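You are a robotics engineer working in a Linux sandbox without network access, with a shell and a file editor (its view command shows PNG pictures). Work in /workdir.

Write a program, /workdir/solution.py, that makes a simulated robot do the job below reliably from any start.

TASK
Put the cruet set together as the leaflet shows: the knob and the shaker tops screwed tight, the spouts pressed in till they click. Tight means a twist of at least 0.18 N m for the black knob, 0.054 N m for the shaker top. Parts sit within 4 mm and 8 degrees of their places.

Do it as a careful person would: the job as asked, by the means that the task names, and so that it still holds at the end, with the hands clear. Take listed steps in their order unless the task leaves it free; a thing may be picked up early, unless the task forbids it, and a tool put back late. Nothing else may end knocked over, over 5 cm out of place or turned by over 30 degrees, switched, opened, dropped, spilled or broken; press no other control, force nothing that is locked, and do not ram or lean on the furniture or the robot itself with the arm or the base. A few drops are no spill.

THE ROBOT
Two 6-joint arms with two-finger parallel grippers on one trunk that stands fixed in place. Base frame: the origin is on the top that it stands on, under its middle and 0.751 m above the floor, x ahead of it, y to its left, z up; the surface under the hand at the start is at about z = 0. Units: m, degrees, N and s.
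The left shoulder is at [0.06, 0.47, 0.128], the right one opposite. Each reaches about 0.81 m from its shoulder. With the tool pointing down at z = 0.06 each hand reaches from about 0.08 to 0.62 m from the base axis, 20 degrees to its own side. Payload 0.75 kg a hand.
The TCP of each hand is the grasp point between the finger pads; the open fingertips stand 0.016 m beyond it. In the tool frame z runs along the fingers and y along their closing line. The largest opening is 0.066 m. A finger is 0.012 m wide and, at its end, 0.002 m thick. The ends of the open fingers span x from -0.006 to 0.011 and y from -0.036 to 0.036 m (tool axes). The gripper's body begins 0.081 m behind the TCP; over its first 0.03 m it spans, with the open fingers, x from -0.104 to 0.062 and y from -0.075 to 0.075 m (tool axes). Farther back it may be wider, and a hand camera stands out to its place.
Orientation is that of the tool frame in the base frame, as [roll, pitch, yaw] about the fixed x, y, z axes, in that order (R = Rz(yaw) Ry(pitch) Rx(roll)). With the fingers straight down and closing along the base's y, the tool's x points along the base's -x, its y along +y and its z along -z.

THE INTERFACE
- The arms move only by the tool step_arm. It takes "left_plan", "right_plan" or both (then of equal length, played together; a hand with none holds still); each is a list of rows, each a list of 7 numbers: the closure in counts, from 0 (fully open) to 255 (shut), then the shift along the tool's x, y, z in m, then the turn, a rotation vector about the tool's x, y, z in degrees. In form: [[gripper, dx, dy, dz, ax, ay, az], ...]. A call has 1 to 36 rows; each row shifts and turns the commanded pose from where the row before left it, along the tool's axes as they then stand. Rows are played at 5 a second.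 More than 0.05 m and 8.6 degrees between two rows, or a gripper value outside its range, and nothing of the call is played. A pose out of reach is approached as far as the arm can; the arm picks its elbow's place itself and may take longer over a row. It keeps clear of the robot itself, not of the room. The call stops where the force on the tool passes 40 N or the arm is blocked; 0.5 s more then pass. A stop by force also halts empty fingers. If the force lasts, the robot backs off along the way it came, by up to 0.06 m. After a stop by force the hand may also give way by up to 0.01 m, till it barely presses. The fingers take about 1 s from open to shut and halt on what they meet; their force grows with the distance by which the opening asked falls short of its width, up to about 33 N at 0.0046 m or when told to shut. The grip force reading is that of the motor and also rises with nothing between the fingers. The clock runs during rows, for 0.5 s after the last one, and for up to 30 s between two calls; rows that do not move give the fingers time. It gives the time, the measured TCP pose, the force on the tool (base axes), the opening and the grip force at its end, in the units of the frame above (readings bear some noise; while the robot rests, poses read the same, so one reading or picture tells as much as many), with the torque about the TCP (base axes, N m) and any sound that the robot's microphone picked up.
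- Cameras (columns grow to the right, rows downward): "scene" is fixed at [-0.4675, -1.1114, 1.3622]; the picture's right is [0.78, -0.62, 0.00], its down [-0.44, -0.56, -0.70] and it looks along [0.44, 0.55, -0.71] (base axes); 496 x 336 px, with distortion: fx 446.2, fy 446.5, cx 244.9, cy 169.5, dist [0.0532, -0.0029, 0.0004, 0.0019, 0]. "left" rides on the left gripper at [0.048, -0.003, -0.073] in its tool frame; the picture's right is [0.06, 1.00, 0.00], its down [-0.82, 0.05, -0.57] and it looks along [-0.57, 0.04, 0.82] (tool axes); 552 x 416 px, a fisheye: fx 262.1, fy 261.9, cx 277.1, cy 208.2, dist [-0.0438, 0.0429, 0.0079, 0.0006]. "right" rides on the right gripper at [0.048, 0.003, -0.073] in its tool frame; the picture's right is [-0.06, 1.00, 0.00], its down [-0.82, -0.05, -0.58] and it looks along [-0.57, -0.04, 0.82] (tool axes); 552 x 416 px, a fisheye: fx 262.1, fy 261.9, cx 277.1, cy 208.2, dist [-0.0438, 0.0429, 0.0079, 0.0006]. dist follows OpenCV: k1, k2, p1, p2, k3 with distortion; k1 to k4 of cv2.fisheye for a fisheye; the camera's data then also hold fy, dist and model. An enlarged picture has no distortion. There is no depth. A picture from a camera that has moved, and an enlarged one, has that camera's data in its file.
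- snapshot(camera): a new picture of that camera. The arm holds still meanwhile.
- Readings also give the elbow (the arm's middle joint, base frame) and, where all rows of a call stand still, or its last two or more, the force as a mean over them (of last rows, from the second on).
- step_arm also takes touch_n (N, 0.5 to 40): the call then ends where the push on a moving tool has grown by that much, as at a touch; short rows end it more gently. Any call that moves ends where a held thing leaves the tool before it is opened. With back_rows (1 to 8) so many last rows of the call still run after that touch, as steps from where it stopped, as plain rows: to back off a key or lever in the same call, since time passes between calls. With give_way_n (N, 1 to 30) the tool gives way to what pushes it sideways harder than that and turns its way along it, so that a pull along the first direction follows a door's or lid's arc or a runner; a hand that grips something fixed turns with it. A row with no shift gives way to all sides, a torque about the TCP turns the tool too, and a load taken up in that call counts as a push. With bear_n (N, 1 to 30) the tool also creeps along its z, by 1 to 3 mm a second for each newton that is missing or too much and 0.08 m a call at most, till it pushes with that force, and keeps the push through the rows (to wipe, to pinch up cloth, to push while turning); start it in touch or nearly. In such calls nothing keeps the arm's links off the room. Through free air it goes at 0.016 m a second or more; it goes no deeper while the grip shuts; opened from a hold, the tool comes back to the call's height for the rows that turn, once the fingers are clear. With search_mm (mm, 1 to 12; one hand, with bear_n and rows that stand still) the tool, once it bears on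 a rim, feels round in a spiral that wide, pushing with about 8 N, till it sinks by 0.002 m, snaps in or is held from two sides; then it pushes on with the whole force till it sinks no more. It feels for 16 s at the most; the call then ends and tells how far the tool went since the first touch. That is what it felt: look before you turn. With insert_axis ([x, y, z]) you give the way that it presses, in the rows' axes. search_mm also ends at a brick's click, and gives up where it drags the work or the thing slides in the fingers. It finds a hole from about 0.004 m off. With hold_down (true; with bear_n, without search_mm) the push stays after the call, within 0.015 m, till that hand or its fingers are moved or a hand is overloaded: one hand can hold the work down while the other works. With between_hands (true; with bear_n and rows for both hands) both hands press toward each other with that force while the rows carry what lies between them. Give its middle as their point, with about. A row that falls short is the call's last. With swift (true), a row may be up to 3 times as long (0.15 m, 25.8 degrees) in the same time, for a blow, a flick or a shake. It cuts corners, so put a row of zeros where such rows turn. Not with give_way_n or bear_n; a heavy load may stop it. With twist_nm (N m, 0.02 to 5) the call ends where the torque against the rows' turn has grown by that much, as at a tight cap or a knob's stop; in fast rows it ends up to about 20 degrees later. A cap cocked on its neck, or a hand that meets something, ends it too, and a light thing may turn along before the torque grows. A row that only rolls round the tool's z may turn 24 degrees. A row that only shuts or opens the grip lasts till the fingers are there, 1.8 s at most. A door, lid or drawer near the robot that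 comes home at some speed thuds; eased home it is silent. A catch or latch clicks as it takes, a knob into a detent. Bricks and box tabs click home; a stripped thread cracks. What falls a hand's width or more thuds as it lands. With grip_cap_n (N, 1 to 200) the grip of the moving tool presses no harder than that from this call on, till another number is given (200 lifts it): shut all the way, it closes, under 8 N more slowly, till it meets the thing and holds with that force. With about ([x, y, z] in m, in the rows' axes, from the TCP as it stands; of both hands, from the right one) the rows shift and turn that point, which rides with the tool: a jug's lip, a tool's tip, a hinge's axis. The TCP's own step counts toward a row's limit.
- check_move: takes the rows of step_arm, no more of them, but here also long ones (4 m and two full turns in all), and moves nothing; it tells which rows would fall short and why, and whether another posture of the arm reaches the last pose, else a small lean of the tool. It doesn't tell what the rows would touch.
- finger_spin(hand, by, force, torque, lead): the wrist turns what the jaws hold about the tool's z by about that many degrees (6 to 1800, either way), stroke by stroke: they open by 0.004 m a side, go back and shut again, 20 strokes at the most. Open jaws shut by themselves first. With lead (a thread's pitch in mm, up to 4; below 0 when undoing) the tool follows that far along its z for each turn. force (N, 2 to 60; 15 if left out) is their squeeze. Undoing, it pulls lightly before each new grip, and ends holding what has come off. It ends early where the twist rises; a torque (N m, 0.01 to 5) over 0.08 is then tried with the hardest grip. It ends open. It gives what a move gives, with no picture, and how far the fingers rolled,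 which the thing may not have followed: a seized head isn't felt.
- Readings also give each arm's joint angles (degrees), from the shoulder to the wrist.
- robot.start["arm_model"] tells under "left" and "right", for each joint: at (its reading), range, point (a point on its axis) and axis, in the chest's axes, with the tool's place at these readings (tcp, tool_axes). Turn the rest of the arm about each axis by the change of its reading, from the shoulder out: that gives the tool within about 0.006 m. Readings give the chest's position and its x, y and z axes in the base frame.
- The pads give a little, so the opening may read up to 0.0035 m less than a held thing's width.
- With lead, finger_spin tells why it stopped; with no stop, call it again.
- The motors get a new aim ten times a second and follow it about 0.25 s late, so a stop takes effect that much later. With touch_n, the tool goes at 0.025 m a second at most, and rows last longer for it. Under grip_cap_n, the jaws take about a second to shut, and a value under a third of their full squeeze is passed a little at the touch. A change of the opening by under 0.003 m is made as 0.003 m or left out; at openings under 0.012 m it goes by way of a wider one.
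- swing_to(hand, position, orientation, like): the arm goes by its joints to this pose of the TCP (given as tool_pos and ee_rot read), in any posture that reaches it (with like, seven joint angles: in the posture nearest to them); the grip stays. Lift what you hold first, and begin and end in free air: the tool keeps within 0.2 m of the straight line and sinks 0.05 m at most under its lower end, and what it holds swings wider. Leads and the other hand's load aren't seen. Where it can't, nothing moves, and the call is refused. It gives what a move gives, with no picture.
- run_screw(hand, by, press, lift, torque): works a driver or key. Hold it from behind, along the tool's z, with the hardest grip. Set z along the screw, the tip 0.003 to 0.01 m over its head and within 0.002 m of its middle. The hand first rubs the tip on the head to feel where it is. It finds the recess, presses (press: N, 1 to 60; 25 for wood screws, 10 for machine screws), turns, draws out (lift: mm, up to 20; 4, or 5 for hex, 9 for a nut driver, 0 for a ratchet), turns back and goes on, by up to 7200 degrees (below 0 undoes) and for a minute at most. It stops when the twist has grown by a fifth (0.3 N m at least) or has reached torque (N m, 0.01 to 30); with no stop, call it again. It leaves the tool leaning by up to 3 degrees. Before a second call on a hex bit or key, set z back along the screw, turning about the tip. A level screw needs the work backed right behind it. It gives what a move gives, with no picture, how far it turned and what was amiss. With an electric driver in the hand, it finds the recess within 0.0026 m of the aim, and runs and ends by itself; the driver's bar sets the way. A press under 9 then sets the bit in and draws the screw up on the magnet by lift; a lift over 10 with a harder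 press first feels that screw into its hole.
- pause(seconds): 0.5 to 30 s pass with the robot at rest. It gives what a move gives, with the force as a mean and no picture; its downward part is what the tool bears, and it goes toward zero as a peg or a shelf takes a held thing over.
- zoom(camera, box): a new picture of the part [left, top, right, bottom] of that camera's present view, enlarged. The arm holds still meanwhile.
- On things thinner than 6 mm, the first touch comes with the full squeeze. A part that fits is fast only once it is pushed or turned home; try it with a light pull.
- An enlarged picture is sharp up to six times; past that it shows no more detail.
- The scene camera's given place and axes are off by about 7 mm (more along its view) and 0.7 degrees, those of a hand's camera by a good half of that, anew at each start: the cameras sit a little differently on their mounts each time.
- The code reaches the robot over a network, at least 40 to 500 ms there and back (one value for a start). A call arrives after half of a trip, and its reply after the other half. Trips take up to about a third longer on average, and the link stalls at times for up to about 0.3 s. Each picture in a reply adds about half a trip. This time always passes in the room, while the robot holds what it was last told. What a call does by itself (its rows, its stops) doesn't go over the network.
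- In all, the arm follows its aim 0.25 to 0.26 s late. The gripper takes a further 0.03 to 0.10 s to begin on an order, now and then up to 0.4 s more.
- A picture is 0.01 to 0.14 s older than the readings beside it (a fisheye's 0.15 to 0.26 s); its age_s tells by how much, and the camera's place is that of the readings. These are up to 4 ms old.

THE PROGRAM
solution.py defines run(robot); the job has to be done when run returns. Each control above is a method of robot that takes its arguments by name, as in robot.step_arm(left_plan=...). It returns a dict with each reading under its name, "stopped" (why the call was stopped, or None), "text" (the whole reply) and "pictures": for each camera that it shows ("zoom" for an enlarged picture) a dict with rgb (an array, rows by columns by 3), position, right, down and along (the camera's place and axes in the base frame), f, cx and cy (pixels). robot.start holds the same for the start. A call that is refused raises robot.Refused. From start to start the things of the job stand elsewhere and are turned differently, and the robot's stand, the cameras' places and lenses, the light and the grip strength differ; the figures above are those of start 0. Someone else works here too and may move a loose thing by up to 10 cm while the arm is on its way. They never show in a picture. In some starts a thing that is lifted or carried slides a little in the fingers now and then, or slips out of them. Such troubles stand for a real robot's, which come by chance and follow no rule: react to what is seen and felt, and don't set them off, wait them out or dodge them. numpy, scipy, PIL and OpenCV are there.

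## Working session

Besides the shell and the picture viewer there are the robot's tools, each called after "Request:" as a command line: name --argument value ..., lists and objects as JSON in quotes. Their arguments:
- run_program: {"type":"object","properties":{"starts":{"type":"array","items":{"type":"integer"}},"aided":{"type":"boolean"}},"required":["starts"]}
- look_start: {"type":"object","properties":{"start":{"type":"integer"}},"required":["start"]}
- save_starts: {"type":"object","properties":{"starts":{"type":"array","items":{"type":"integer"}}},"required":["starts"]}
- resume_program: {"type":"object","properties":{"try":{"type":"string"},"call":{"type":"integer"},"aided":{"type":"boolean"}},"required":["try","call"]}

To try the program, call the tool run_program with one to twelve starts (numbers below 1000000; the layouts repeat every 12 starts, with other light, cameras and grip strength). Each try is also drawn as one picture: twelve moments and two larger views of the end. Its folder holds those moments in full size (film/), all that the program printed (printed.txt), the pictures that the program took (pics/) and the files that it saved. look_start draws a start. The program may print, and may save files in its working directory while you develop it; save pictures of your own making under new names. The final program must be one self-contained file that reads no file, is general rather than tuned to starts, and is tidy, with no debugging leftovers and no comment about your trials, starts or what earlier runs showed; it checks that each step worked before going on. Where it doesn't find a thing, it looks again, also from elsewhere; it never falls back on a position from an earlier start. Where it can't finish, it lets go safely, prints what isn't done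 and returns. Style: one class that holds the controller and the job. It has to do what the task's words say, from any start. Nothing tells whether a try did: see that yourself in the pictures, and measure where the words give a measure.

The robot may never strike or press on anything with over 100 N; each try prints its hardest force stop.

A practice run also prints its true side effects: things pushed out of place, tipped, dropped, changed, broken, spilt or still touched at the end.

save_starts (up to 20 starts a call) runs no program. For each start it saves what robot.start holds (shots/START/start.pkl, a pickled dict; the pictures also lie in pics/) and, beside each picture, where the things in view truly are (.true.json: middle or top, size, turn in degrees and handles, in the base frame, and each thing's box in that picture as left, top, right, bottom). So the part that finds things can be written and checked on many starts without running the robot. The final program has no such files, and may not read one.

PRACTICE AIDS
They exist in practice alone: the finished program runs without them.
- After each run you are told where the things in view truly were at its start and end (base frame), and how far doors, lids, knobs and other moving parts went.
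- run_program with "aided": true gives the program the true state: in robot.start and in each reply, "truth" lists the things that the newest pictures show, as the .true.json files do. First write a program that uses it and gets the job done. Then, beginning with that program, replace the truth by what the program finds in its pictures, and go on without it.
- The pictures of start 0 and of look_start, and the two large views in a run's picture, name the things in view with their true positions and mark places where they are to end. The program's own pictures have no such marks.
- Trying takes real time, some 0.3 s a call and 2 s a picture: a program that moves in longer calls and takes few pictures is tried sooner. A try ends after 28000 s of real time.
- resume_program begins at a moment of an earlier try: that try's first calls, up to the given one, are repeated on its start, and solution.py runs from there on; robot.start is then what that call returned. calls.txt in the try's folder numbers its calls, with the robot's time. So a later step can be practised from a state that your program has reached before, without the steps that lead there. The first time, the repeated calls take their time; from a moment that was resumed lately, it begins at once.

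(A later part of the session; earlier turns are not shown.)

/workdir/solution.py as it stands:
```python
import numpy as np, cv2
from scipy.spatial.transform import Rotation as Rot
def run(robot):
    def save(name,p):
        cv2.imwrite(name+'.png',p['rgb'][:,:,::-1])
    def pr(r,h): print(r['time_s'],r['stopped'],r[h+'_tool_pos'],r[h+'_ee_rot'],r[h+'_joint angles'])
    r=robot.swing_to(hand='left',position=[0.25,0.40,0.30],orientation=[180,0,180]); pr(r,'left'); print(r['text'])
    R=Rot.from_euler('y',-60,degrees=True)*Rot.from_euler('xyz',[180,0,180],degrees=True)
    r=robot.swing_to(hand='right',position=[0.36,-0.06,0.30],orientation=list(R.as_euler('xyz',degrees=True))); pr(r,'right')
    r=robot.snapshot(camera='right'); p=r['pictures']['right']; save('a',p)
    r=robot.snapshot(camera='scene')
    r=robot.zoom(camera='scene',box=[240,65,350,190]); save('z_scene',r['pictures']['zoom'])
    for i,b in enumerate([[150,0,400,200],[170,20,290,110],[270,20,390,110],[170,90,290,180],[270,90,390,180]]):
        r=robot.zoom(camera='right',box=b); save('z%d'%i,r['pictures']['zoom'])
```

View /workdir/v/all_scene.png

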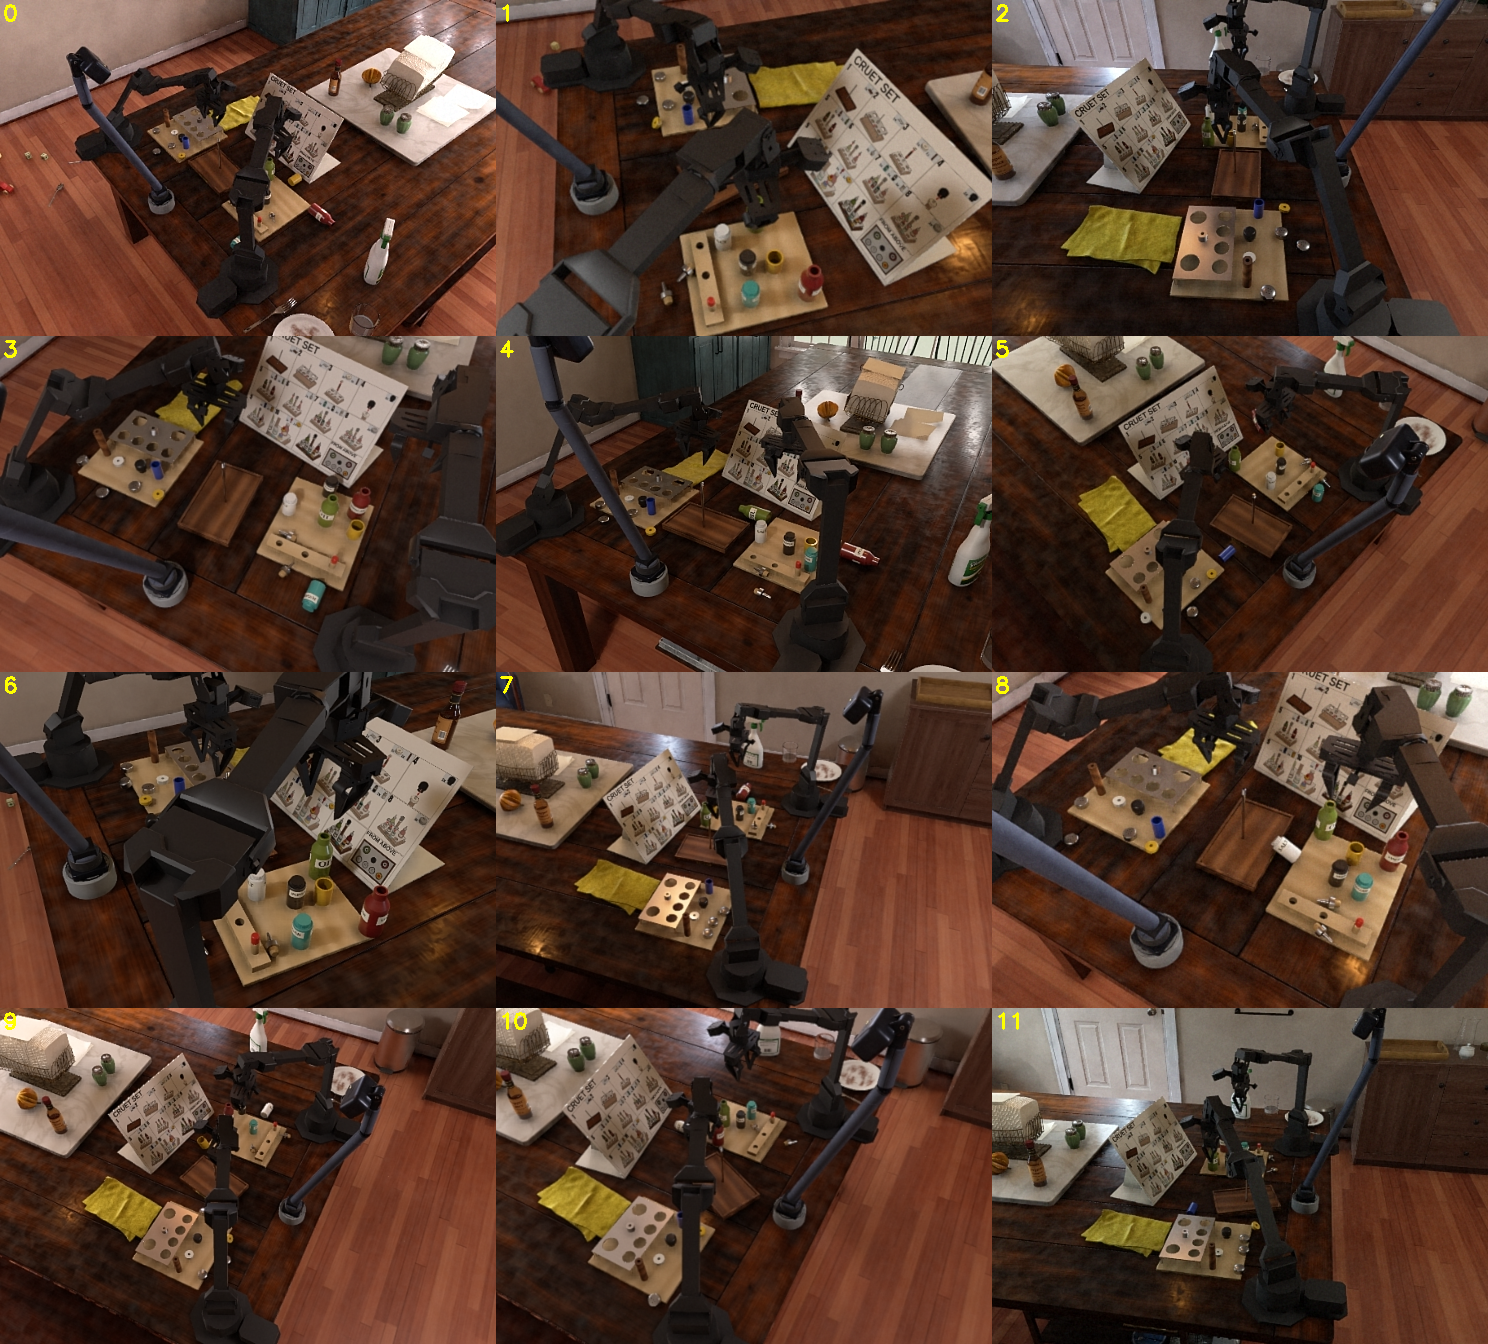

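View /workdir/v/all_left.png

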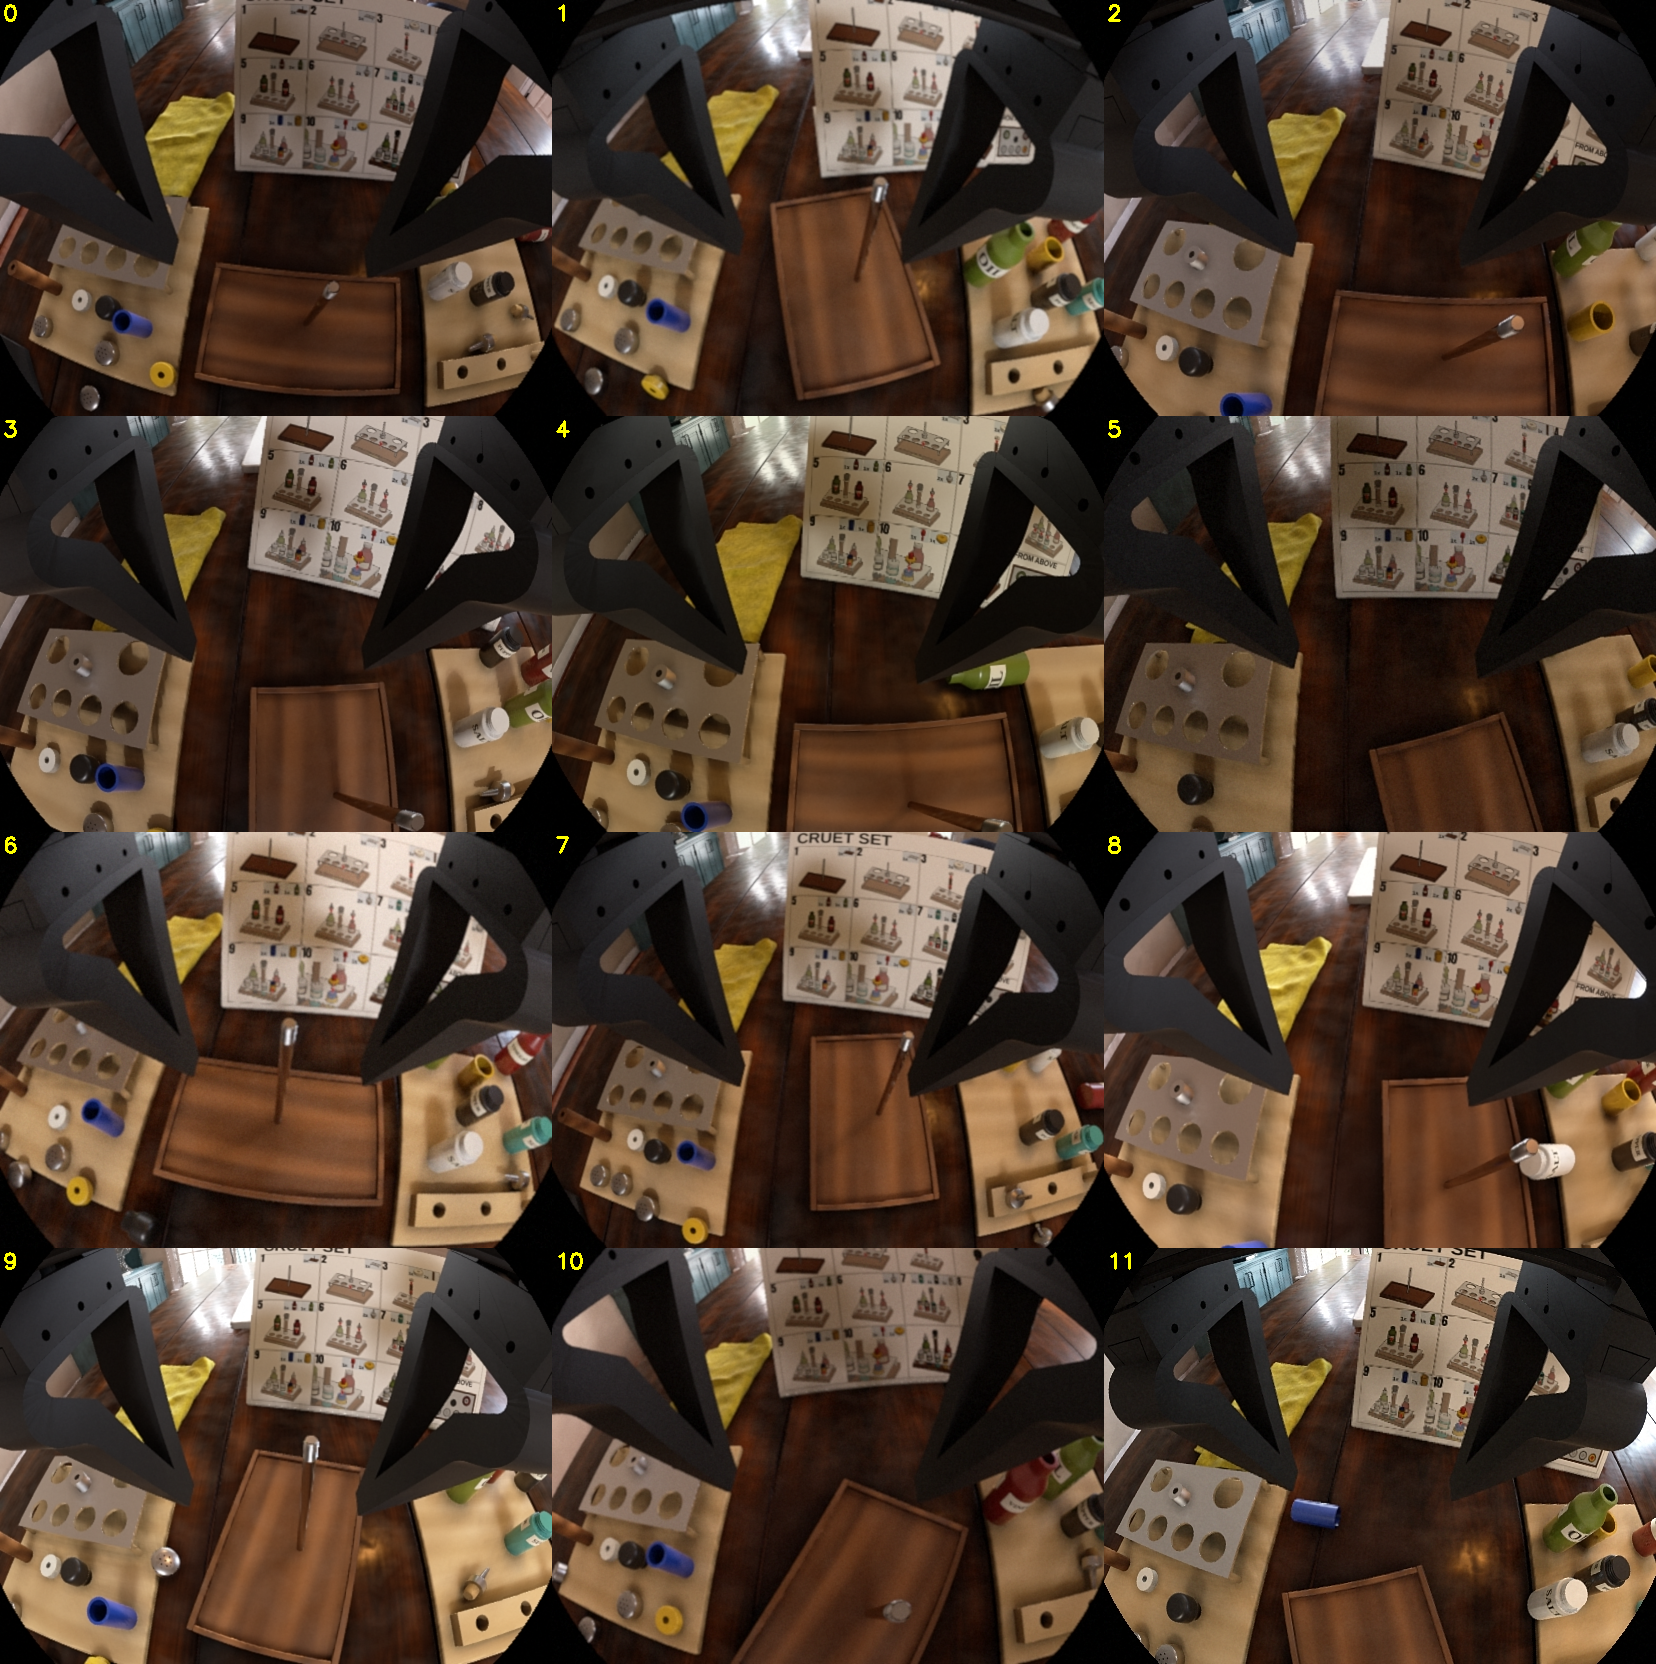

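```bash
cd /workdir; cat > devlib.py <<'E'
import numpy as np, cv2, pickle, time
from scipy.spatial.transform import Rotation as Rot
def RR(rpy): return Rot.from_euler('xyz',rpy,degrees=True).as_matrix()
def rv(v): return Rot.from_rotvec(np.radians(v)).as_matrix()
DOWN=np.diag([-1.,1,-1])
def tool(yaw=0,pitch=0,spin=0):
    # pitch>0: fingers lean toward heading
    return rv([0,0,yaw])@rv([0,-pitch,0])@DOWN@rv([0,0,spin])
class Dev:
    def __init__(s,robot):
        s.robot=robot; s.r=robot.start; s.log=[]
        s.cmd={h:s.meas(h) for h in('left','right')}; s.g={'left':0,'right':0}
        s.log.append(('start',robot.start))
    def meas(s,h): return np.array(s.r[h+'_tool_pos']),RR(s.r[h+'_ee_rot'])
    def call(s,name,**k):
        r=getattr(s.robot,name)(**k)
        if 'left_tool_pos' in r: s.r=r
        return r
    def swing(s,h,p,R,**k):
        r=s.call('swing_to',hand=h,position=[float(x) for x in p],orientation=[float(x) for x in Rot.from_matrix(R).as_euler('xyz',degrees=True)],**k)
        s.cmd[h]=(np.array(p,float),R); return r
    def rows(s,h,p,R,v=0.03,w=8,n=None):
        p0,R0=s.cmd[h]; p=np.array(p,float)
        d=Rot.from_matrix(R0.T@R).as_rotvec()
        n=n or max(1,int(np.ceil(np.linalg.norm(p-p0)/v)),int(np.ceil(np.degrees(np.linalg.norm(d))/w)))
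        out=[]
        for i in range(n):
            Ri=R0@Rot.from_rotvec(d*i/n).as_matrix()
            out.append([s.g[h]]+[float(x) for x in Ri.T@(p-p0)/n]+[float(x) for x in np.degrees(d)/n])
        return out
    def move(s,h,p,R=None,v=0.03,w=8,n=None,hold=0,**k):
        if R is None: R=s.cmd[h][1]
        rows=s.rows(h,p,R,v,w,n)+[[s.g[h],0,0,0,0,0,0]]*hold
        for i in range(0,len(rows),36):
            r=s.call('step_arm',**{h+'_plan':rows[i:i+36]},**k)
            if r['stopped']: print('STOP',r['stopped'])
        s.cmd[h]=(np.array(p,float),R); return r
    def grip(s,h,g,**k):
        s.g[h]=g
        return s.call('step_arm',**{h+'_plan':[[g,0,0,0,0,0,0]]*2},**k)
    def pr(s,h,tag=''):
        p,R=s.meas(h); pc,Rc=s.cmd[h]
        print(tag,'t',s.r['time_s'],'p',p,'err mm',np.round((p-pc)*1e3,1),'deg',np.round(Rot.from_matrix(R@Rc.T).as_rotvec(degrees=True),1),'F',s.r[h+'_ft_force'],'w',s.r[h+'_gripper_width'])
    def snap(s,cam,tag=''):
        r=s.call('snapshot',camera=cam); s.log.append((tag,cam,r['pictures'][cam],{k:v for k,v in s.r.items() if k!='pictures'})); return r['pictures'][cam]
    def zoom(s,cam,box,tag=''):
        r=s.call('zoom',camera=cam,box=[float(b) for b in box]); s.log.append((tag,cam,r['pictures']['zoom'],{k:v for k,v in s.r.items() if k!='pictures'})); return r['pictures']['zoom']
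    def dump(s): pickle.dump(s.log,open('log.pkl','wb'))
E
cat > mk.sh <<'E'
#!/bin/bash
cat "$@" > /workdir/solution.py
E
chmod +x mk.sh
cat > e1.py <<'E'
def run(robot):
    d=Dev(robot); h='right'
    d.swing('left',[0.25,0.45,0.30],tool())
    d.swing(h,[0.30,-0.10,0.25],tool()); d.pr(h,'swing')
    for i in range(3): d.move(h,d.cmd[h][0]); d.pr(h,'zero')
    for ax in range(3):
        for st in [0.001]*6+[-0.001]*10+[0.02,-0.02,-0.02,0.02]:
            p=d.cmd[h][0].copy(); p[ax]+=st
            d.move(h,p); d.pr(h,'ax%d %+.3f'%(ax,st))
    r=robot.pause(seconds=2); d.r=r; d.pr(h,'pause')
    r=robot.snapshot(camera='right'); print(r.keys()); print(r['text'])
    r=robot.check_move(right_plan=[[0,0,0,0.1,0,0,0],[0,-0.5,0,0,0,0,0]]); print(r)
E
./mk.sh devlib.py e1.py
```

```text
(no output)
```

Request:
run_program --starts '[0]'

```text
start 0: the program ran to its end; ended at 59 s after 68 calls; force stops 0; side effects: none; picture: runs/005_start0/film.png
truly, at the start (base frame, m): cruet stand middle [0.282, 0.007, 0.091], turned -92.0 degrees; holed rack middle [0.376, 0.29, 0.036], turned -90.0 degrees; wooden stem middle [0.274, 0.39, 0.058], turned -90.0 degrees; white collar middle [0.269, 0.325, 0.015], turned -90.0 degrees; oil bottle middle [0.419, -0.165, 0.064], turned 56.0 degrees; vinegar bottle middle [0.437, -0.453, 0.022], turned -177.0 degrees; salt caster middle [0.339, -0.18, 0.044], turned -75.0 degrees; pepper caster middle [0.324, -0.256, 0.044], turned 153.0 degrees; sugar caster middle [0.12, -0.344, 0.018], turned -87.0 degrees; mustard pot middle [0.49, -0.246, 0.018], turned -88.0 degrees; blue liner middle [0.257, 0.211, 0.037], turned 113.0 degrees; mustard lid middle [0.205, 0.168, 0.018], turned -93.0 degrees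; mustard dipper middle [0.219, -0.34, 0.05], turned -90.0 degrees; black knob middle [0.269, 0.26, 0.027], turned -90.0 degrees; pouring spout middle [0.285, -0.339, 0.022], turned -114.0 degrees; pouring spout middle [0.251, -0.241, 0.022], turned 102.0 degrees
truly, at the end (base frame, m): cruet stand middle [0.282, 0.007, 0.091], turned -92.0 degrees; holed rack middle [0.376, 0.29, 0.036], turned -90.0 degrees; wooden stem middle [0.274, 0.39, 0.058], turned -90.0 degrees; white collar middle [0.269, 0.325, 0.015], turned -90.0 degrees; oil bottle middle [0.419, -0.165, 0.064], turned 56.0 degrees; vinegar bottle middle [0.437, -0.453, 0.022], turned -177.0 degrees; salt caster middle [0.339, -0.18, 0.044], turned -75.0 degrees; pepper caster middle [0.324, -0.256, 0.044], turned 153.0 degrees; sugar caster middle [0.12, -0.344, 0.018], turned -87.0 degrees; mustard pot middle [0.49, -0.246, 0.018], turned -88.0 degrees; blue liner middle [0.257, 0.211, 0.037], turned 113.0 degrees; mustard lid middle [0.205, 0.168, 0.018], turned -93.0 degrees; mustard dipper middle [0.219, -0.34, 0.05], turned -90.0 degrees; black knob middle [0.269, 0.26, 0.027], turned -90.0 degrees; pouring spout middle [0.285, -0.339, 0.022], turned -114.0 degrees; pouring spout middle [0.251, -0.241, 0.022], turned 102.0 degrees
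2465] err mm [-0.3 -1.3 -7.5] deg [-0.8  0.6  0.1] F [-1.2, -2.3, -2.3] w 0.066
ax2 +0.001 t 43.6 p [ 0.2955 -0.1052  0.2478] err mm [-0.5 -1.2 -7.2] deg [-0.8  0.6  0.1] F [-2.1, -1.7, -1.9] w 0.066
ax2 +0.001 t 44.5 p [ 0.2961 -0.1046  0.2493] err mm [ 0.1 -0.6 -6.7] deg [-0.8  0.5  0.1] F [-1.6, -2.6, -1.8] w 0.066
ax2 -0.001 t 45.3 p [ 0.296  -0.1045  0.2493] err mm [ 0.  -0.5 -5.7] deg [-0.8  0.5  0.1] F [-0.5, -0.9, -0.3] w 0.066
ax2 -0.001 t 46.1 p [ 0.2963 -0.1041  0.2493] err mm [ 0.3 -0.1 -4.7] deg [-0.6  0.4  0.1] F [0.2, -0.1, 1.4] w 0.066
ax2 -0.001 t 47.0 p [ 0.2963 -0.104   0.2493] err mm [ 0.3  0.  -3.7] deg [-0.6  0.4  0.1] F [0.1, 0.1, 1.2] w 0.066
ax2 -0.001 t 47.8 p [ 0.296  -0.1039  0.2476] err mm [ 0.   0.1 -4.4] deg [-0.7  0.5  0.1] F [1.0, 0.8, 1.4] w 0.066
ax2 -0.001 t 48.7 p [ 0.2962 -0.1039  0.2469] err mm [ 0.2  0.1 -4.1] deg [-0.7  0.5  0.1] F [-0.4, 1.0, 1.7] w 0.066
ax2 -0.001 t 49.5 p [ 0.2962 -0.1036  0.2449] err mm [ 0.2  0.4 -5.1] deg [-0.7  0.5  0.1] F [0.7, 1.2, 0.8] w 0.066
ax2 -0.001 t 50.4 p [ 0.2962 -0.1036  0.2449] err mm [ 0.2  0.4 -4.1] deg [-0.7  0.5  0.1] F [-0.5, 1.2, 0.9] w 0.066
ax2 -0.001 t 51.2 p [ 0.2962 -0.1037  0.2426] err mm [ 0.2  0.3 -5.4] deg [-0.8  0.5  0.1] F [1.1, 1.9, 0.6] w 0.066
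ax2 -0.001 t 52.0 p [ 0.2964 -0.1035  0.2416] err mm [ 0.4  0.5 -5.4] deg [-0.7  0.5  0.1] F [1.5, 2.4, 1.6] w 0.066
ax2 -0.001 t 52.9 p [ 0.2961 -0.1038  0.2401] err mm [ 0.1  0.2 -5.9] deg [-0.9  0.6  0.1] F [0.2, 1.4, 1.8] w 0.066
ax2 +0.020 t 53.7 p [ 0.2951 -0.1048  0.2593] err mm [-0.9 -0.8 -6.7] deg [-0.7  0.5  0.2] F [-1.3, -2.2, -2.6] w 0.066
ax2 -0.020 t 54.5 p [ 0.2964 -0.1036  0.2361] err mm [ 0.4  0.4 -9.9] deg [-1.4  0.9  0.1] F [1.5, 3.6, 1.7] w 0.066
ax2 -0.020 t 55.3 p [ 0.2967 -0.1035  0.2137] err mm [  0.7   0.5 -12.3] deg [-1.6  1.1  0. ] F [1.5, 4.9, 2.3] w 0.066
ax2 +0.020 t 56.1 p [ 0.2962 -0.1041  0.2321] err mm [  0.2  -0.1 -13.9] deg [-1.4  1.   0.1] F [-0.7, -0.3, -1.5] w 0.066
pause t 58.8 p [ 0.296  -0.1043  0.2328] err mm [  0.   -0.3 -13.2] deg [-1.5  1.   0.1] F [-1.1, -0.6, -2.0] w 0.066
dict_keys(['stopped', 'text', 'taken', 'pictures'])
taken
{'stopped': None, 'text': 'right hand would fall short: row 2 (row 2: the arm is stretched; short by 0.305 m and 0.0 degrees; no clear posture reaches the last pose from here)', 'right hand would fall short': 'row 2 (row 2: the arm is stretched; short by 0.305 m and 0.0 degrees; no clear posture reaches the last pose from here)', 'pictures': {}}
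```

```bash
cd /workdir; cat runs/005*/printed.txt | cut -c1-150
```

```text
swing t 3.5 p [ 0.2979 -0.1022  0.2439] err mm [-2.1 -2.2 -6.1] deg [-1.   0.7  0.3] F [-1.4, -2.8, -1.0] w 0.066
zero t 4.3 p [ 0.2982 -0.1017  0.2438] err mm [-1.8 -1.7 -6.2] deg [-0.9  0.6  0.3] F [-1.2, -2.5, -0.3] w 0.066
zero t 5.1 p [ 0.2982 -0.1017  0.2438] err mm [-1.8 -1.7 -6.2] deg [-0.9  0.6  0.3] F [-1.7, -2.5, -2.0] w 0.066
zero t 6.0 p [ 0.2982 -0.1017  0.2438] err mm [-1.8 -1.7 -6.2] deg [-0.9  0.6  0.3] F [-2.5, -1.8, -1.0] w 0.066
ax0 +0.001 t 6.8 p [ 0.2991 -0.1009  0.2432] err mm [-1.9 -0.9 -6.8] deg [-0.9  0.6  0.3] F [-1.6, -2.4, -1.4] w 0.066
ax0 +0.001 t 7.6 p [ 0.3006 -0.101   0.2436] err mm [-1.4 -1.  -6.4] deg [-0.8  0.6  0.1] F [-1.9, -2.4, -1.1] w 0.066
ax0 +0.001 t 8.5 p [ 0.301  -0.1001  0.2433] err mm [-2.  -0.1 -6.7] deg [-0.8  0.6  0.1] F [-1.6, -3.0, -2.2] w 0.066
ax0 +0.001 t 9.3 p [ 0.3017 -0.0999  0.2434] err mm [-2.3  0.1 -6.6] deg [-0.8  0.6  0.1] F [-2.0, -2.2, -1.2] w 0.066
ax0 +0.001 t 10.1 p [ 0.3028 -0.0998  0.2437] err mm [-2.2  0.2 -6.3] deg [-0.8  0.6  0.1] F [-1.7, -3.5, -2.0] w 0.066
ax0 +0.001 t 11.1 p [ 0.3042 -0.0996  0.2443] err mm [-1.8  0.4 -5.7] deg [-0.8  0.6  0.1] F [-1.3, -2.8, -2.2] w 0.066
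ax0 -0.001 t 11.9 p [ 0.3046 -0.0999  0.2443] err mm [-0.4  0.1 -5.7] deg [-0.8  0.6  0.1] F [0.9, -0.2, 1.0] w 0.066
ax0 -0.001 t 12.7 p [ 0.3046 -0.0998  0.2442] err mm [ 0.6  0.2 -5.8] deg [-0.8  0.6  0.1] F [0.3, 0.0, 0.2] w 0.066
ax0 -0.001 t 13.5 p [ 0.3046 -0.0998  0.2442] err mm [ 1.6  0.2 -5.8] deg [-0.8  0.6  0.1] F [0.3, -0.2, 0.4] w 0.066
ax0 -0.001 t 14.4 p [ 0.3035 -0.0992  0.2438] err mm [ 1.5  0.8 -6.2] deg [-0.8  0.6  0.1] F [0.9, 1.7, 1.6] w 0.066
ax0 -0.001 t 15.2 p [ 0.3018 -0.0988  0.2409] err mm [ 0.8  1.2 -9.1] deg [-1.1  0.8  0.1] F [2.1, 2.3, 1.4] w 0.066
ax0 -0.001 t 16.0 p [ 0.3016 -0.0987  0.2408] err mm [ 1.6  1.3 -9.2] deg [-1.1  0.8  0.1] F [0.0, 0.9, 0.7] w 0.066
ax0 -0.001 t 16.9 p [ 0.3013 -0.0989  0.2403] err mm [ 2.3  1.1 -9.7] deg [-1.2  0.8  0.1] F [1.9, 3.1, 1.6] w 0.066
ax0 -0.001 t 17.7 p [ 0.2997 -0.0983  0.2396] err mm [  1.7   1.7 -10.4] deg [-1.3  0.9  0.1] F [1.9, 2.9, 1.9] w 0.066
ax0 -0.001 t 18.6 p [ 0.2993 -0.0982  0.2383] err mm [  2.3   1.8 -11.7] deg [-1.4  1.   0.1] F [2.1, 2.8, 1.4] w 0.066
ax0 -0.001 t 19.4 p [ 0.2976 -0.0979  0.2369] err mm [  1.6   2.1 -13.1] deg [-1.6  1.1  0.1] F [2.6, 3.7, 1.3] w 0.066
ax0 +0.020 t 20.2 p [ 0.3157 -0.1005  0.2422] err mm [-0.3 -0.5 -7.8] deg [-0.8  0.6  0. ] F [-2.2, -3.4, -1.6] w 0.066
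ax0 -0.020 t 21.1 p [ 0.2982 -0.0961  0.2364] err mm [  2.2   3.9 -13.6] deg [-1.6  1.1  0.3] F [1.2, 3.4, 1.4] w 0.066
ax0 -0.020 t 21.9 p [ 0.2781 -0.097   0.2361] err mm [  2.1   3.  -13.9] deg [-1.6  1.   0.3] F [2.2, 2.8, 1.5] w 0.066
ax0 +0.020 t 22.7 p [ 0.2955 -0.1009  0.2422] err mm [-0.5 -0.9 -7.8] deg [-0.8  0.5 -0.1] F [-1.6, -2.7, -0.9] w 0.066
ax1 +0.001 t 23.6 p [ 0.2962 -0.1     0.2429] err mm [ 0.2 -1.  -7.1] deg [-0.7  0.5  0. ] F [-3.1, -2.8, -1.6] w 0.066
ax1 +0.001 t 24.4 p [ 0.2966 -0.0995  0.2433] err mm [ 0.6 -1.5 -6.7] deg [-0.7  0.5  0. ] F [-1.6, -1.8, -1.2] w 0.066
ax1 +0.001 t 25.2 p [ 0.2965 -0.0984  0.2438] err mm [ 0.5 -1.4 -6.2] deg [-0.8  0.5  0.1] F [-2.0, -3.0, -1.4] w 0.066
ax1 +0.001 t 26.1 p [ 0.2955 -0.0977  0.2435] err mm [-0.5 -1.7 -6.5] deg [-0.8  0.5  0.1] F [-1.4, -3.2, -0.7] w 0.066
ax1 +0.001 t 26.9 p [ 0.2964 -0.0966  0.243 ] err mm [ 0.4 -1.6 -7. ] deg [-0.8  0.6  0.1] F [-1.4, -3.4, -1.3] w 0.066
ax1 +0.001 t 27.8 p [ 0.2962 -0.0954  0.2432] err mm [ 0.2 -1.4 -6.8] deg [-0.8  0.5  0.1] F [-2.0, -3.3, -2.0] w 0.066
ax1 -0.001 t 28.6 p [ 0.2962 -0.0954  0.2432] err mm [ 0.2 -0.4 -6.8] deg [-0.8  0.5  0.1] F [-2.6, -2.9, -1.3] w 0.066
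ax1 -0.001 t 29.4 p [ 0.2962 -0.0954  0.2432] err mm [ 0.2  0.6 -6.8] deg [-0.8  0.5  0.1] F [-0.6, -0.7, -0.7] w 0.066
ax1 -0.001 t 30.3 p [ 0.2957 -0.0954  0.242 ] err mm [-0.3  1.6 -8. ] deg [-1.   0.6  0.1] F [1.0, 2.6, 0.8] w 0.066
ax1 -0.001 t 31.1 p [ 0.2959 -0.0957  0.2418] err mm [-0.1  2.3 -8.2] deg [-1.   0.7  0.1] F [1.4, 1.4, 0.6] w 0.066
ax1 -0.001 t 32.0 p [ 0.2959 -0.0966  0.2396] err mm [ -0.1   2.4 -10.4] deg [-1.3  0.8  0.1] F [1.6, 3.7, 1.1] w 0.066
ax1 -0.001 t 32.8 p [ 0.2962 -0.0967  0.2395] err mm [  0.2   3.3 -10.5] deg [-1.3  0.8  0.1] F [0.7, 3.1, 0.5] w 0.066
ax1 -0.001 t 33.6 p [ 0.2959 -0.0976  0.2372] err mm [ -0.1   3.4 -12.8] deg [-1.5  1.   0.2] F [1.7, 3.0, 1.3] w 0.066
ax1 -0.001 t 34.5 p [ 0.2964 -0.099   0.2356] err mm [  0.4   3.  -14.4] deg [-1.6  1.1  0.1] F [3.0, 3.1, 0.8] w 0.066
ax1 -0.001 t 35.3 p [ 0.2957 -0.0997  0.2361] err mm [ -0.3   3.3 -13.9] deg [-1.6  1.1  0.2] F [1.6, 2.7, 1.3] w 0.066
ax1 -0.001 t 36.1 p [ 0.2969 -0.1005  0.2362] err mm [  0.9   3.5 -13.8] deg [-1.6  1.1  0.1] F [2.1, 2.7, 1.0] w 0.066
ax1 +0.020 t 37.0 p [ 0.2954 -0.0851  0.2429] err mm [-0.6 -1.1 -7.1] deg [-0.8  0.5  0.2] F [-2.3, -3.3, -1.1] w 0.066
ax1 -0.020 t 37.8 p [ 0.297  -0.1007  0.2373] err mm [  1.    3.3 -12.7] deg [-1.6  1.   0. ] F [2.4, 3.2, 1.1] w 0.066
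ax1 -0.020 t 38.6 p [ 0.2968 -0.1212  0.2387] err mm [  0.8   2.8 -11.3] deg [-1.5  1.1  0. ] F [1.9, 3.4, 1.5] w 0.066
ax1 +0.020 t 39.4 p [ 0.2956 -0.1056  0.2421] err mm [-0.4 -1.6 -7.9] deg [-0.8  0.5  0.2] F [-1.4, -2.5, -2.2] w 0.066
ax2 +0.001 t 40.4 p [ 0.2959 -0.1052  0.2438] err mm [-0.1 -1.2 -7.2] deg [-0.7  0.5  0.1] F [-1.3, -2.8, -0.7] w 0.066
ax2 +0.001 t 41.2 p [ 0.2959 -0.105   0.2452] err mm [-0.1 -1.  -6.8] deg [-0.8  0.5  0.1] F [-1.4, -3.2, -1.6] w 0.066
ax2 +0.001 t 42.0 p [ 0.2958 -0.105   0.2455] err mm [-0.2 -1.  -7.5] deg [-0.8  0.5  0.1] F [-0.6, -3.1, -1.0] w 0.066
ax2 +0.001 t 42.8 p [ 0.2957 -0.1053  0.2465] err mm [-0.3 -1.3 -7.5] deg [-0.8  0.6  0.1] F [-1.2, -2.3, -2.3] w 0.066
ax2 +0.001 t 43.6 p [ 0.2955 -0.1052  0.2478] err mm [-0.5 -1.2 -7.2] deg [-0.8  0.6  0.1] F [-2.1, -1.7, -1.9] w 0.066
ax2 +0.001 t 44.5 p [ 0.2961 -0.1046  0.2493] err mm [ 0.1 -0.6 -6.7] deg [-0.8  0.5  0.1] F [-1.6, -2.6, -1.8] w 0.066
ax2 -0.001 t 45.3 p [ 0.296  -0.1045  0.2493] err mm [ 0.  -0.5 -5.7] deg [-0.8  0.5  0.1] F [-0.5, -0.9, -0.3] w 0.066
ax2 -0.001 t 46.1 p [ 0.2963 -0.1041  0.2493] err mm [ 0.3 -0.1 -4.7] deg [-0.6  0.4  0.1] F [0.2, -0.1, 1.4] w 0.066
ax2 -0.001 t 47.0 p [ 0.2963 -0.104   0.2493] err mm [ 0.3  0.  -3.7] deg [-0.6  0.4  0.1] F [0.1, 0.1, 1.2] w 0.066
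ax2 -0.001 t 47.8 p [ 0.296  -0.1039  0.2476] err mm [ 0.   0.1 -4.4] deg [-0.7  0.5  0.1] F [1.0, 0.8, 1.4] w 0.066
ax2 -0.001 t 48.7 p [ 0.2962 -0.1039  0.2469] err mm [ 0.2  0.1 -4.1] deg [-0.7  0.5  0.1] F [-0.4, 1.0, 1.7] w 0.066
ax2 -0.001 t 49.5 p [ 0.2962 -0.1036  0.2449] err mm [ 0.2  0.4 -5.1] deg [-0.7  0.5  0.1] F [0.7, 1.2, 0.8] w 0.066
ax2 -0.001 t 50.4 p [ 0.2962 -0.1036  0.2449] err mm [ 0.2  0.4 -4.1] deg [-0.7  0.5  0.1] F [-0.5, 1.2, 0.9] w 0.066
ax2 -0.001 t 51.2 p [ 0.2962 -0.1037  0.2426] err mm [ 0.2  0.3 -5.4] deg [-0.8  0.5  0.1] F [1.1, 1.9, 0.6] w 0.066
ax2 -0.001 t 52.0 p [ 0.2964 -0.1035  0.2416] err mm [ 0.4  0.5 -5.4] deg [-0.7  0.5  0.1] F [1.5, 2.4, 1.6] w 0.066
ax2 -0.001 t 52.9 p [ 0.2961 -0.1038  0.2401] err mm [ 0.1  0.2 -5.9] deg [-0.9  0.6  0.1] F [0.2, 1.4, 1.8] w 0.066
ax2 +0.020 t 53.7 p [ 0.2951 -0.1048  0.2593] err mm [-0.9 -0.8 -6.7] deg [-0.7  0.5  0.2] F [-1.3, -2.2, -2.6] w 0.066
ax2 -0.020 t 54.5 p [ 0.2964 -0.1036  0.2361] err mm [ 0.4  0.4 -9.9] deg [-1.4  0.9  0.1] F [1.5, 3.6, 1.7] w 0.066
ax2 -0.020 t 55.3 p [ 0.2967 -0.1035  0.2137] err mm [  0.7   0.5 -12.3] deg [-1.6  1.1  0. ] F [1.5, 4.9, 2.3] w 0.066
ax2 +0.020 t 56.1 p [ 0.2962 -0.1041  0.2321] err mm [  0.2  -0.1 -13.9] deg [-1.4  1.   0.1] F [-0.7, -0.3, -1.5] w 0.066
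pause t 58.8 p [ 0.296  -0.1043  0.2328] err mm [  0.   -0.3 -13.2] deg [-1.5  1.   0.1] F [-1.1, -0.6, -2.0] w 0.066
dict_keys(['stopped', 'text', 'taken', 'pictures'])
taken
{'stopped': None, 'text': 'right hand would fall short: row 2 (row 2: the arm is stretched; short by 0.305 m and 0.0 degrees; no clear posture reaches
```

```bash
cd /workdir; cat > e2.py <<'E'
import sys
def run(robot):
    sys.stdout=open('out.txt','w')
    d=Dev(robot); h='right'
    d.swing('left',[0.25,0.45,0.30],tool())
    d.swing(h,[0.30,-0.20,0.25],tool()); d.pr(h,'swing')
    for k in range(4):
      for st in [-0.02,0.02]:
        p=d.cmd[h][0].copy(); p[2]+=st
        d.move(h,p); d.pr(h,'%+.3f'%st)
    for k in range(3):
      for st in [-0.06,0.06]:
        p=d.cmd[h][0].copy(); p[2]+=st
        d.move(h,p,v=0.01); d.pr(h,'slow %+.3f'%st)
    d.swing(h,[0.30,-0.20,0.25],tool()); d.pr(h,'swing')
    for k in range(3):
      for st in [-0.003,0.003]:
        p=d.cmd[h][0].copy(); p[2]+=st
        d.move(h,p,v=0.01); d.pr(h,'small %+.3f'%st)
    for k in range(3):
      for st in [-0.06,0.06]:
        p=d.cmd[h][0].copy(); p[2]+=st
        rows=[[0]+[0]*6]+d.rows(h,p,d.cmd[h][1],0.01)
        d.call('step_arm',right_plan=rows); d.cmd[h]=(p,d.cmd[h][1]); d.pr(h,'zero first %+.3f'%st)
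    for k in range(3):
      for st in [-0.06,0.06]:
        p=d.cmd[h][0].copy(); p[0]+=st
        d.move(h,p,v=0.01); d.pr(h,'x %+.3f'%st)
    sys.stdout.close(); sys.stdout=sys.__stdout__
E
./mk.sh devlib.py e2.py
```

```text
(no output)
```

Request:
run_program --starts '[0]'

```text
start 0: the program ran to its end; ended at 50 s after 35 calls; force stops 0; side effects: none; picture: runs/006_start0/film.png
truly, at the start (base frame, m): cruet stand middle [0.282, 0.007, 0.091], turned -92.0 degrees; holed rack middle [0.376, 0.29, 0.036], turned -90.0 degrees; wooden stem middle [0.274, 0.39, 0.058], turned -90.0 degrees; white collar middle [0.269, 0.325, 0.015], turned -90.0 degrees; oil bottle middle [0.419, -0.165, 0.064], turned 56.0 degrees; vinegar bottle middle [0.437, -0.453, 0.022], turned -177.0 degrees; salt caster middle [0.339, -0.18, 0.044], turned -75.0 degrees; pepper caster middle [0.324, -0.256, 0.044], turned 153.0 degrees; sugar caster middle [0.12, -0.344, 0.018], turned -87.0 degrees; mustard pot middle [0.49, -0.246, 0.018], turned -88.0 degrees; blue liner middle [0.257, 0.211, 0.037], turned 113.0 degrees; mustard lid middle [0.205, 0.168, 0.018], turned -93.0 degrees; mustard dipper middle [0.219, -0.34, 0.05], turned -90.0 degrees; black knob middle [0.269, 0.26, 0.027], turned -90.0 degrees; pouring spout middle [0.285, -0.339, 0.022], turned -114.0 degrees; pouring spout middle [0.251, -0.241, 0.022], turned 102.0 degrees
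truly, at the end (base frame, m): cruet stand middle [0.282, 0.007, 0.091], turned -92.0 degrees; holed rack middle [0.376, 0.29, 0.036], turned -90.0 degrees; wooden stem middle [0.274, 0.39, 0.058], turned -90.0 degrees; white collar middle [0.269, 0.325, 0.015], turned -90.0 degrees; oil bottle middle [0.419, -0.165, 0.064], turned 56.0 degrees; vinegar bottle middle [0.437, -0.453, 0.022], turned -177.0 degrees; salt caster middle [0.339, -0.18, 0.044], turned -75.0 degrees; pepper caster middle [0.324, -0.256, 0.044], turned 153.0 degrees; sugar caster middle [0.12, -0.344, 0.018], turned -87.0 degrees; mustard pot middle [0.49, -0.246, 0.018], turned -88.0 degrees; blue liner middle [0.257, 0.211, 0.037], turned 113.0 degrees; mustard lid middle [0.205, 0.168, 0.018], turned -93.0 degrees; mustard dipper middle [0.219, -0.34, 0.05], turned -90.0 degrees; black knob middle [0.269, 0.26, 0.027], turned -90.0 degrees; pouring spout middle [0.285, -0.339, 0.022], turned -114.0 degrees; pouring spout middle [0.251, -0.241, 0.022], turned 102.0 degrees
```

```bash
cd /workdir; cat runs/006*/out.txt | cut -c1-130
```

```text
swing t 3.3 p [ 0.2999 -0.2011  0.2494] err mm [-0.1 -1.1 -0.6] deg [-0.2  0.2  0.2] F [0.4, -0.2, 1.2] w 0.066
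-0.020 t 4.1 p [ 0.2999 -0.2014  0.2282] err mm [-0.1 -1.4 -1.8] deg [-0.3  0.4  0.1] F [0.5, 0.7, 1.1] w 0.066
+0.020 t 5.0 p [ 0.299  -0.2019  0.2451] err mm [-1.  -1.9 -4.9] deg [-0.6  0.6  0.1] F [-1.4, -1.7, -2.1] w 0.066
-0.020 t 5.8 p [ 0.3003 -0.2006  0.2293] err mm [ 0.3 -0.6 -0.7] deg [-0.4  0.4  0.1] F [0.4, -0.2, 1.4] w 0.066
+0.020 t 6.6 p [ 0.2993 -0.2014  0.2444] err mm [-0.7 -1.4 -5.6] deg [-0.6  0.6  0.1] F [-1.0, -1.3, -0.9] w 0.066
-0.020 t 7.4 p [ 0.3006 -0.2004  0.2287] err mm [ 0.6 -0.4 -1.3] deg [-0.4  0.4  0. ] F [0.3, 0.6, 1.3] w 0.066
+0.020 t 8.3 p [ 0.2993 -0.2011  0.2453] err mm [-0.7 -1.1 -4.7] deg [-0.6  0.6  0.1] F [-1.2, -2.0, -1.7] w 0.066
-0.020 t 9.1 p [ 0.3003 -0.2004  0.2303] err mm [ 0.3 -0.4  0.3] deg [-0.5  0.5  0. ] F [0.0, 0.5, 0.3] w 0.066
+0.020 t 10.1 p [ 0.2992 -0.2014  0.245 ] err mm [-0.8 -1.4 -5. ] deg [-0.7  0.7  0.1] F [-1.9, -1.9, -1.9] w 0.066
slow -0.060 t 11.9 p [ 0.2998 -0.2014  0.189 ] err mm [-0.2 -1.4 -1. ] deg [-0.3  0.3  0. ] F [0.0, 0.4, 0.4] w 0.066
slow +0.060 t 13.7 p [ 0.2991 -0.2014  0.2426] err mm [-0.9 -1.4 -7.4] deg [-0.8  0.8  0.1] F [-0.3, -1.7, -1.0] w 0.066
slow -0.060 t 15.5 p [ 0.3005 -0.2007  0.1887] err mm [ 0.5 -0.7 -1.3] deg [-0.3  0.3  0. ] F [0.6, 0.3, 0.5] w 0.066
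slow +0.060 t 17.4 p [ 0.2995 -0.2008  0.2419] err mm [-0.5 -0.8 -8.1] deg [-0.9  0.9  0.1] F [-1.2, -2.0, -1.2] w 0.066
slow -0.060 t 19.2 p [ 0.3002 -0.2014  0.1872] err mm [ 0.2 -1.4 -2.8] deg [-0.4  0.4  0. ] F [-0.3, 1.0, 1.6] w 0.066
slow +0.060 t 21.0 p [ 0.2994 -0.2008  0.2407] err mm [-0.6 -0.8 -9.3] deg [-0.9  0.9  0.2] F [-0.2, -1.4, -0.9] w 0.066
swing t 21.8 p [ 0.2993 -0.201   0.2415] err mm [-0.7 -1.  -8.5] deg [-0.9  0.9  0.2] F [-0.6, -1.2, -1.2] w 0.066
small -0.003 t 22.7 p [ 0.2995 -0.2009  0.2414] err mm [-0.5 -0.9 -5.6] deg [-0.9  0.9  0.2] F [-0.1, 0.1, 0.5] w 0.066
small +0.003 t 23.5 p [ 0.2997 -0.2008  0.242 ] err mm [-0.3 -0.8 -8. ] deg [-0.9  0.9  0.2] F [-0.8, -1.6, -1.2] w 0.066
small -0.003 t 24.4 p [ 0.3002 -0.2003  0.242 ] err mm [ 0.2 -0.3 -5. ] deg [-0.7  0.7  0.2] F [-0.4, -0.6, 0.4] w 0.066
small +0.003 t 25.2 p [ 0.2999 -0.2005  0.2424] err mm [-0.1 -0.5 -7.6] deg [-0.8  0.8  0.2] F [-0.8, -0.7, -0.7] w 0.066
small -0.003 t 26.0 p [ 0.3001 -0.2002  0.2422] err mm [ 0.1 -0.2 -4.8] deg [-0.7  0.7  0.2] F [-0.3, 0.5, 0.7] w 0.066
small +0.003 t 26.9 p [ 0.3001 -0.2003  0.2422] err mm [ 0.1 -0.3 -7.8] deg [-0.7  0.7  0.2] F [-1.9, -1.0, -1.3] w 0.066
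zero first -0.060 t 28.9 p [ 0.2998 -0.2014  0.1875] err mm [-0.2 -1.4 -2.5] deg [-0.4  0.4  0. ] F [0.0, 0.7, 1.2] w 0.066
zero first +0.060 t 30.9 p [ 0.2991 -0.2011  0.239 ] err mm [ -0.9  -1.1 -11. ] deg [-1.   1.   0.1] F [-1.4, -0.2, -1.3] w 0.066
zero first -0.060 t 33.0 p [ 0.3002 -0.2007  0.188 ] err mm [ 0.2 -0.7 -2. ] deg [-0.3  0.3  0. ] F [0.5, 0.8, 1.0] w 0.066
zero first +0.060 t 35.0 p [ 0.2997 -0.2005  0.2427] err mm [-0.3 -0.5 -7.3] deg [-0.8  0.8  0.1] F [-1.3, -1.0, -1.3] w 0.066
zero first -0.060 t 37.0 p [ 0.3004 -0.2007  0.1877] err mm [ 0.4 -0.7 -2.3] deg [-0.3  0.3  0. ] F [1.1, 0.3, 1.2] w 0.066
zero first +0.060 t 39.1 p [ 0.2997 -0.2007  0.2417] err mm [-0.3 -0.7 -8.3] deg [-0.9  0.9  0.2] F [-0.3, -2.0, -1.2] w 0.066
x -0.060 t 40.9 p [ 0.2418 -0.2     0.2422] err mm [ 1.8  0.  -7.8] deg [-1.2  0.8  0.1] F [2.2, 1.8, 0.7] w 0.066
x +0.060 t 42.7 p [ 0.2986 -0.201   0.2441] err mm [-1.4 -1.  -5.9] deg [-0.6  0.6  0.1] F [-2.2, -0.8, -0.6] w 0.066
x -0.060 t 44.6 p [ 0.2419 -0.199   0.2434] err mm [ 1.9  1.  -6.6] deg [-1.2  0.8  0.1] F [0.4, 1.5, 1.3] w 0.066
x +0.060 t 46.4 p [ 0.2989 -0.2011  0.2444] err mm [-1.1 -1.1 -5.6] deg [-0.6  0.6  0.1] F [-1.6, -1.0, -0.7] w 0.066
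x -0.060 t 48.2 p [ 0.2433 -0.2001  0.2421] err mm [ 3.3 -0.1 -7.9] deg [-1.2  0.8  0.1] F [2.8, 1.5, 1.4] w 0.066
x +0.060 t 50.0 p [ 0.2976 -0.2009  0.2443] err mm [-2.4 -0.9 -5.7] deg [-0.6  0.6  0.1] F [-0.5, -1.9, -1.6] w 0.066
```

```bash
cd /workdir; cat > e3.py <<'E'
import sys
def run(robot):
    sys.stdout=open('out.txt','w')
    d=Dev(robot); rng=np.random.default_rng(1)
    t0=time.time()
    for h,o,sg in (('left','right',1),('right','left',-1)):
        d.swing(o,[0.22,-sg*0.52,0.32],tool())
        poses=[]
        for (x,y) in [(0.30,0.0),(0.22,0.15),(0.36,0.17),(0.40,0.32),(0.22,0.32),(0.30,0.25)]:
            for k in range(4):
                yaw=[0,-60,-110,40][k]*sg+rng.uniform(-15,15); pitch=[0,20,0,25][k]*rng.uniform(0,1.5)
                poses.append(([x+rng.uniform(-.02,.02),sg*y+rng.uniform(-.02,.02),rng.uniform(0.23,0.30) if y<0.1 else rng.uniform(0.18,0.27)],tool(yaw,pitch)))
        for p,R in poses:
            try: d.move(h,p,R,v=0.04,hold=1)
            except robot.Refused as e: print('refused',e); continue
            d.pr(h); d.snap(h); print(time.time()-t0)
        d.swing(h,[0.22,sg*0.52,0.32],tool())
    d.snap('scene')
    d.dump()
    sys.stdout.close(); sys.stdout=sys.__stdout__
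E
./mk.sh devlib.py e3.py
```

```text
(no output)
```

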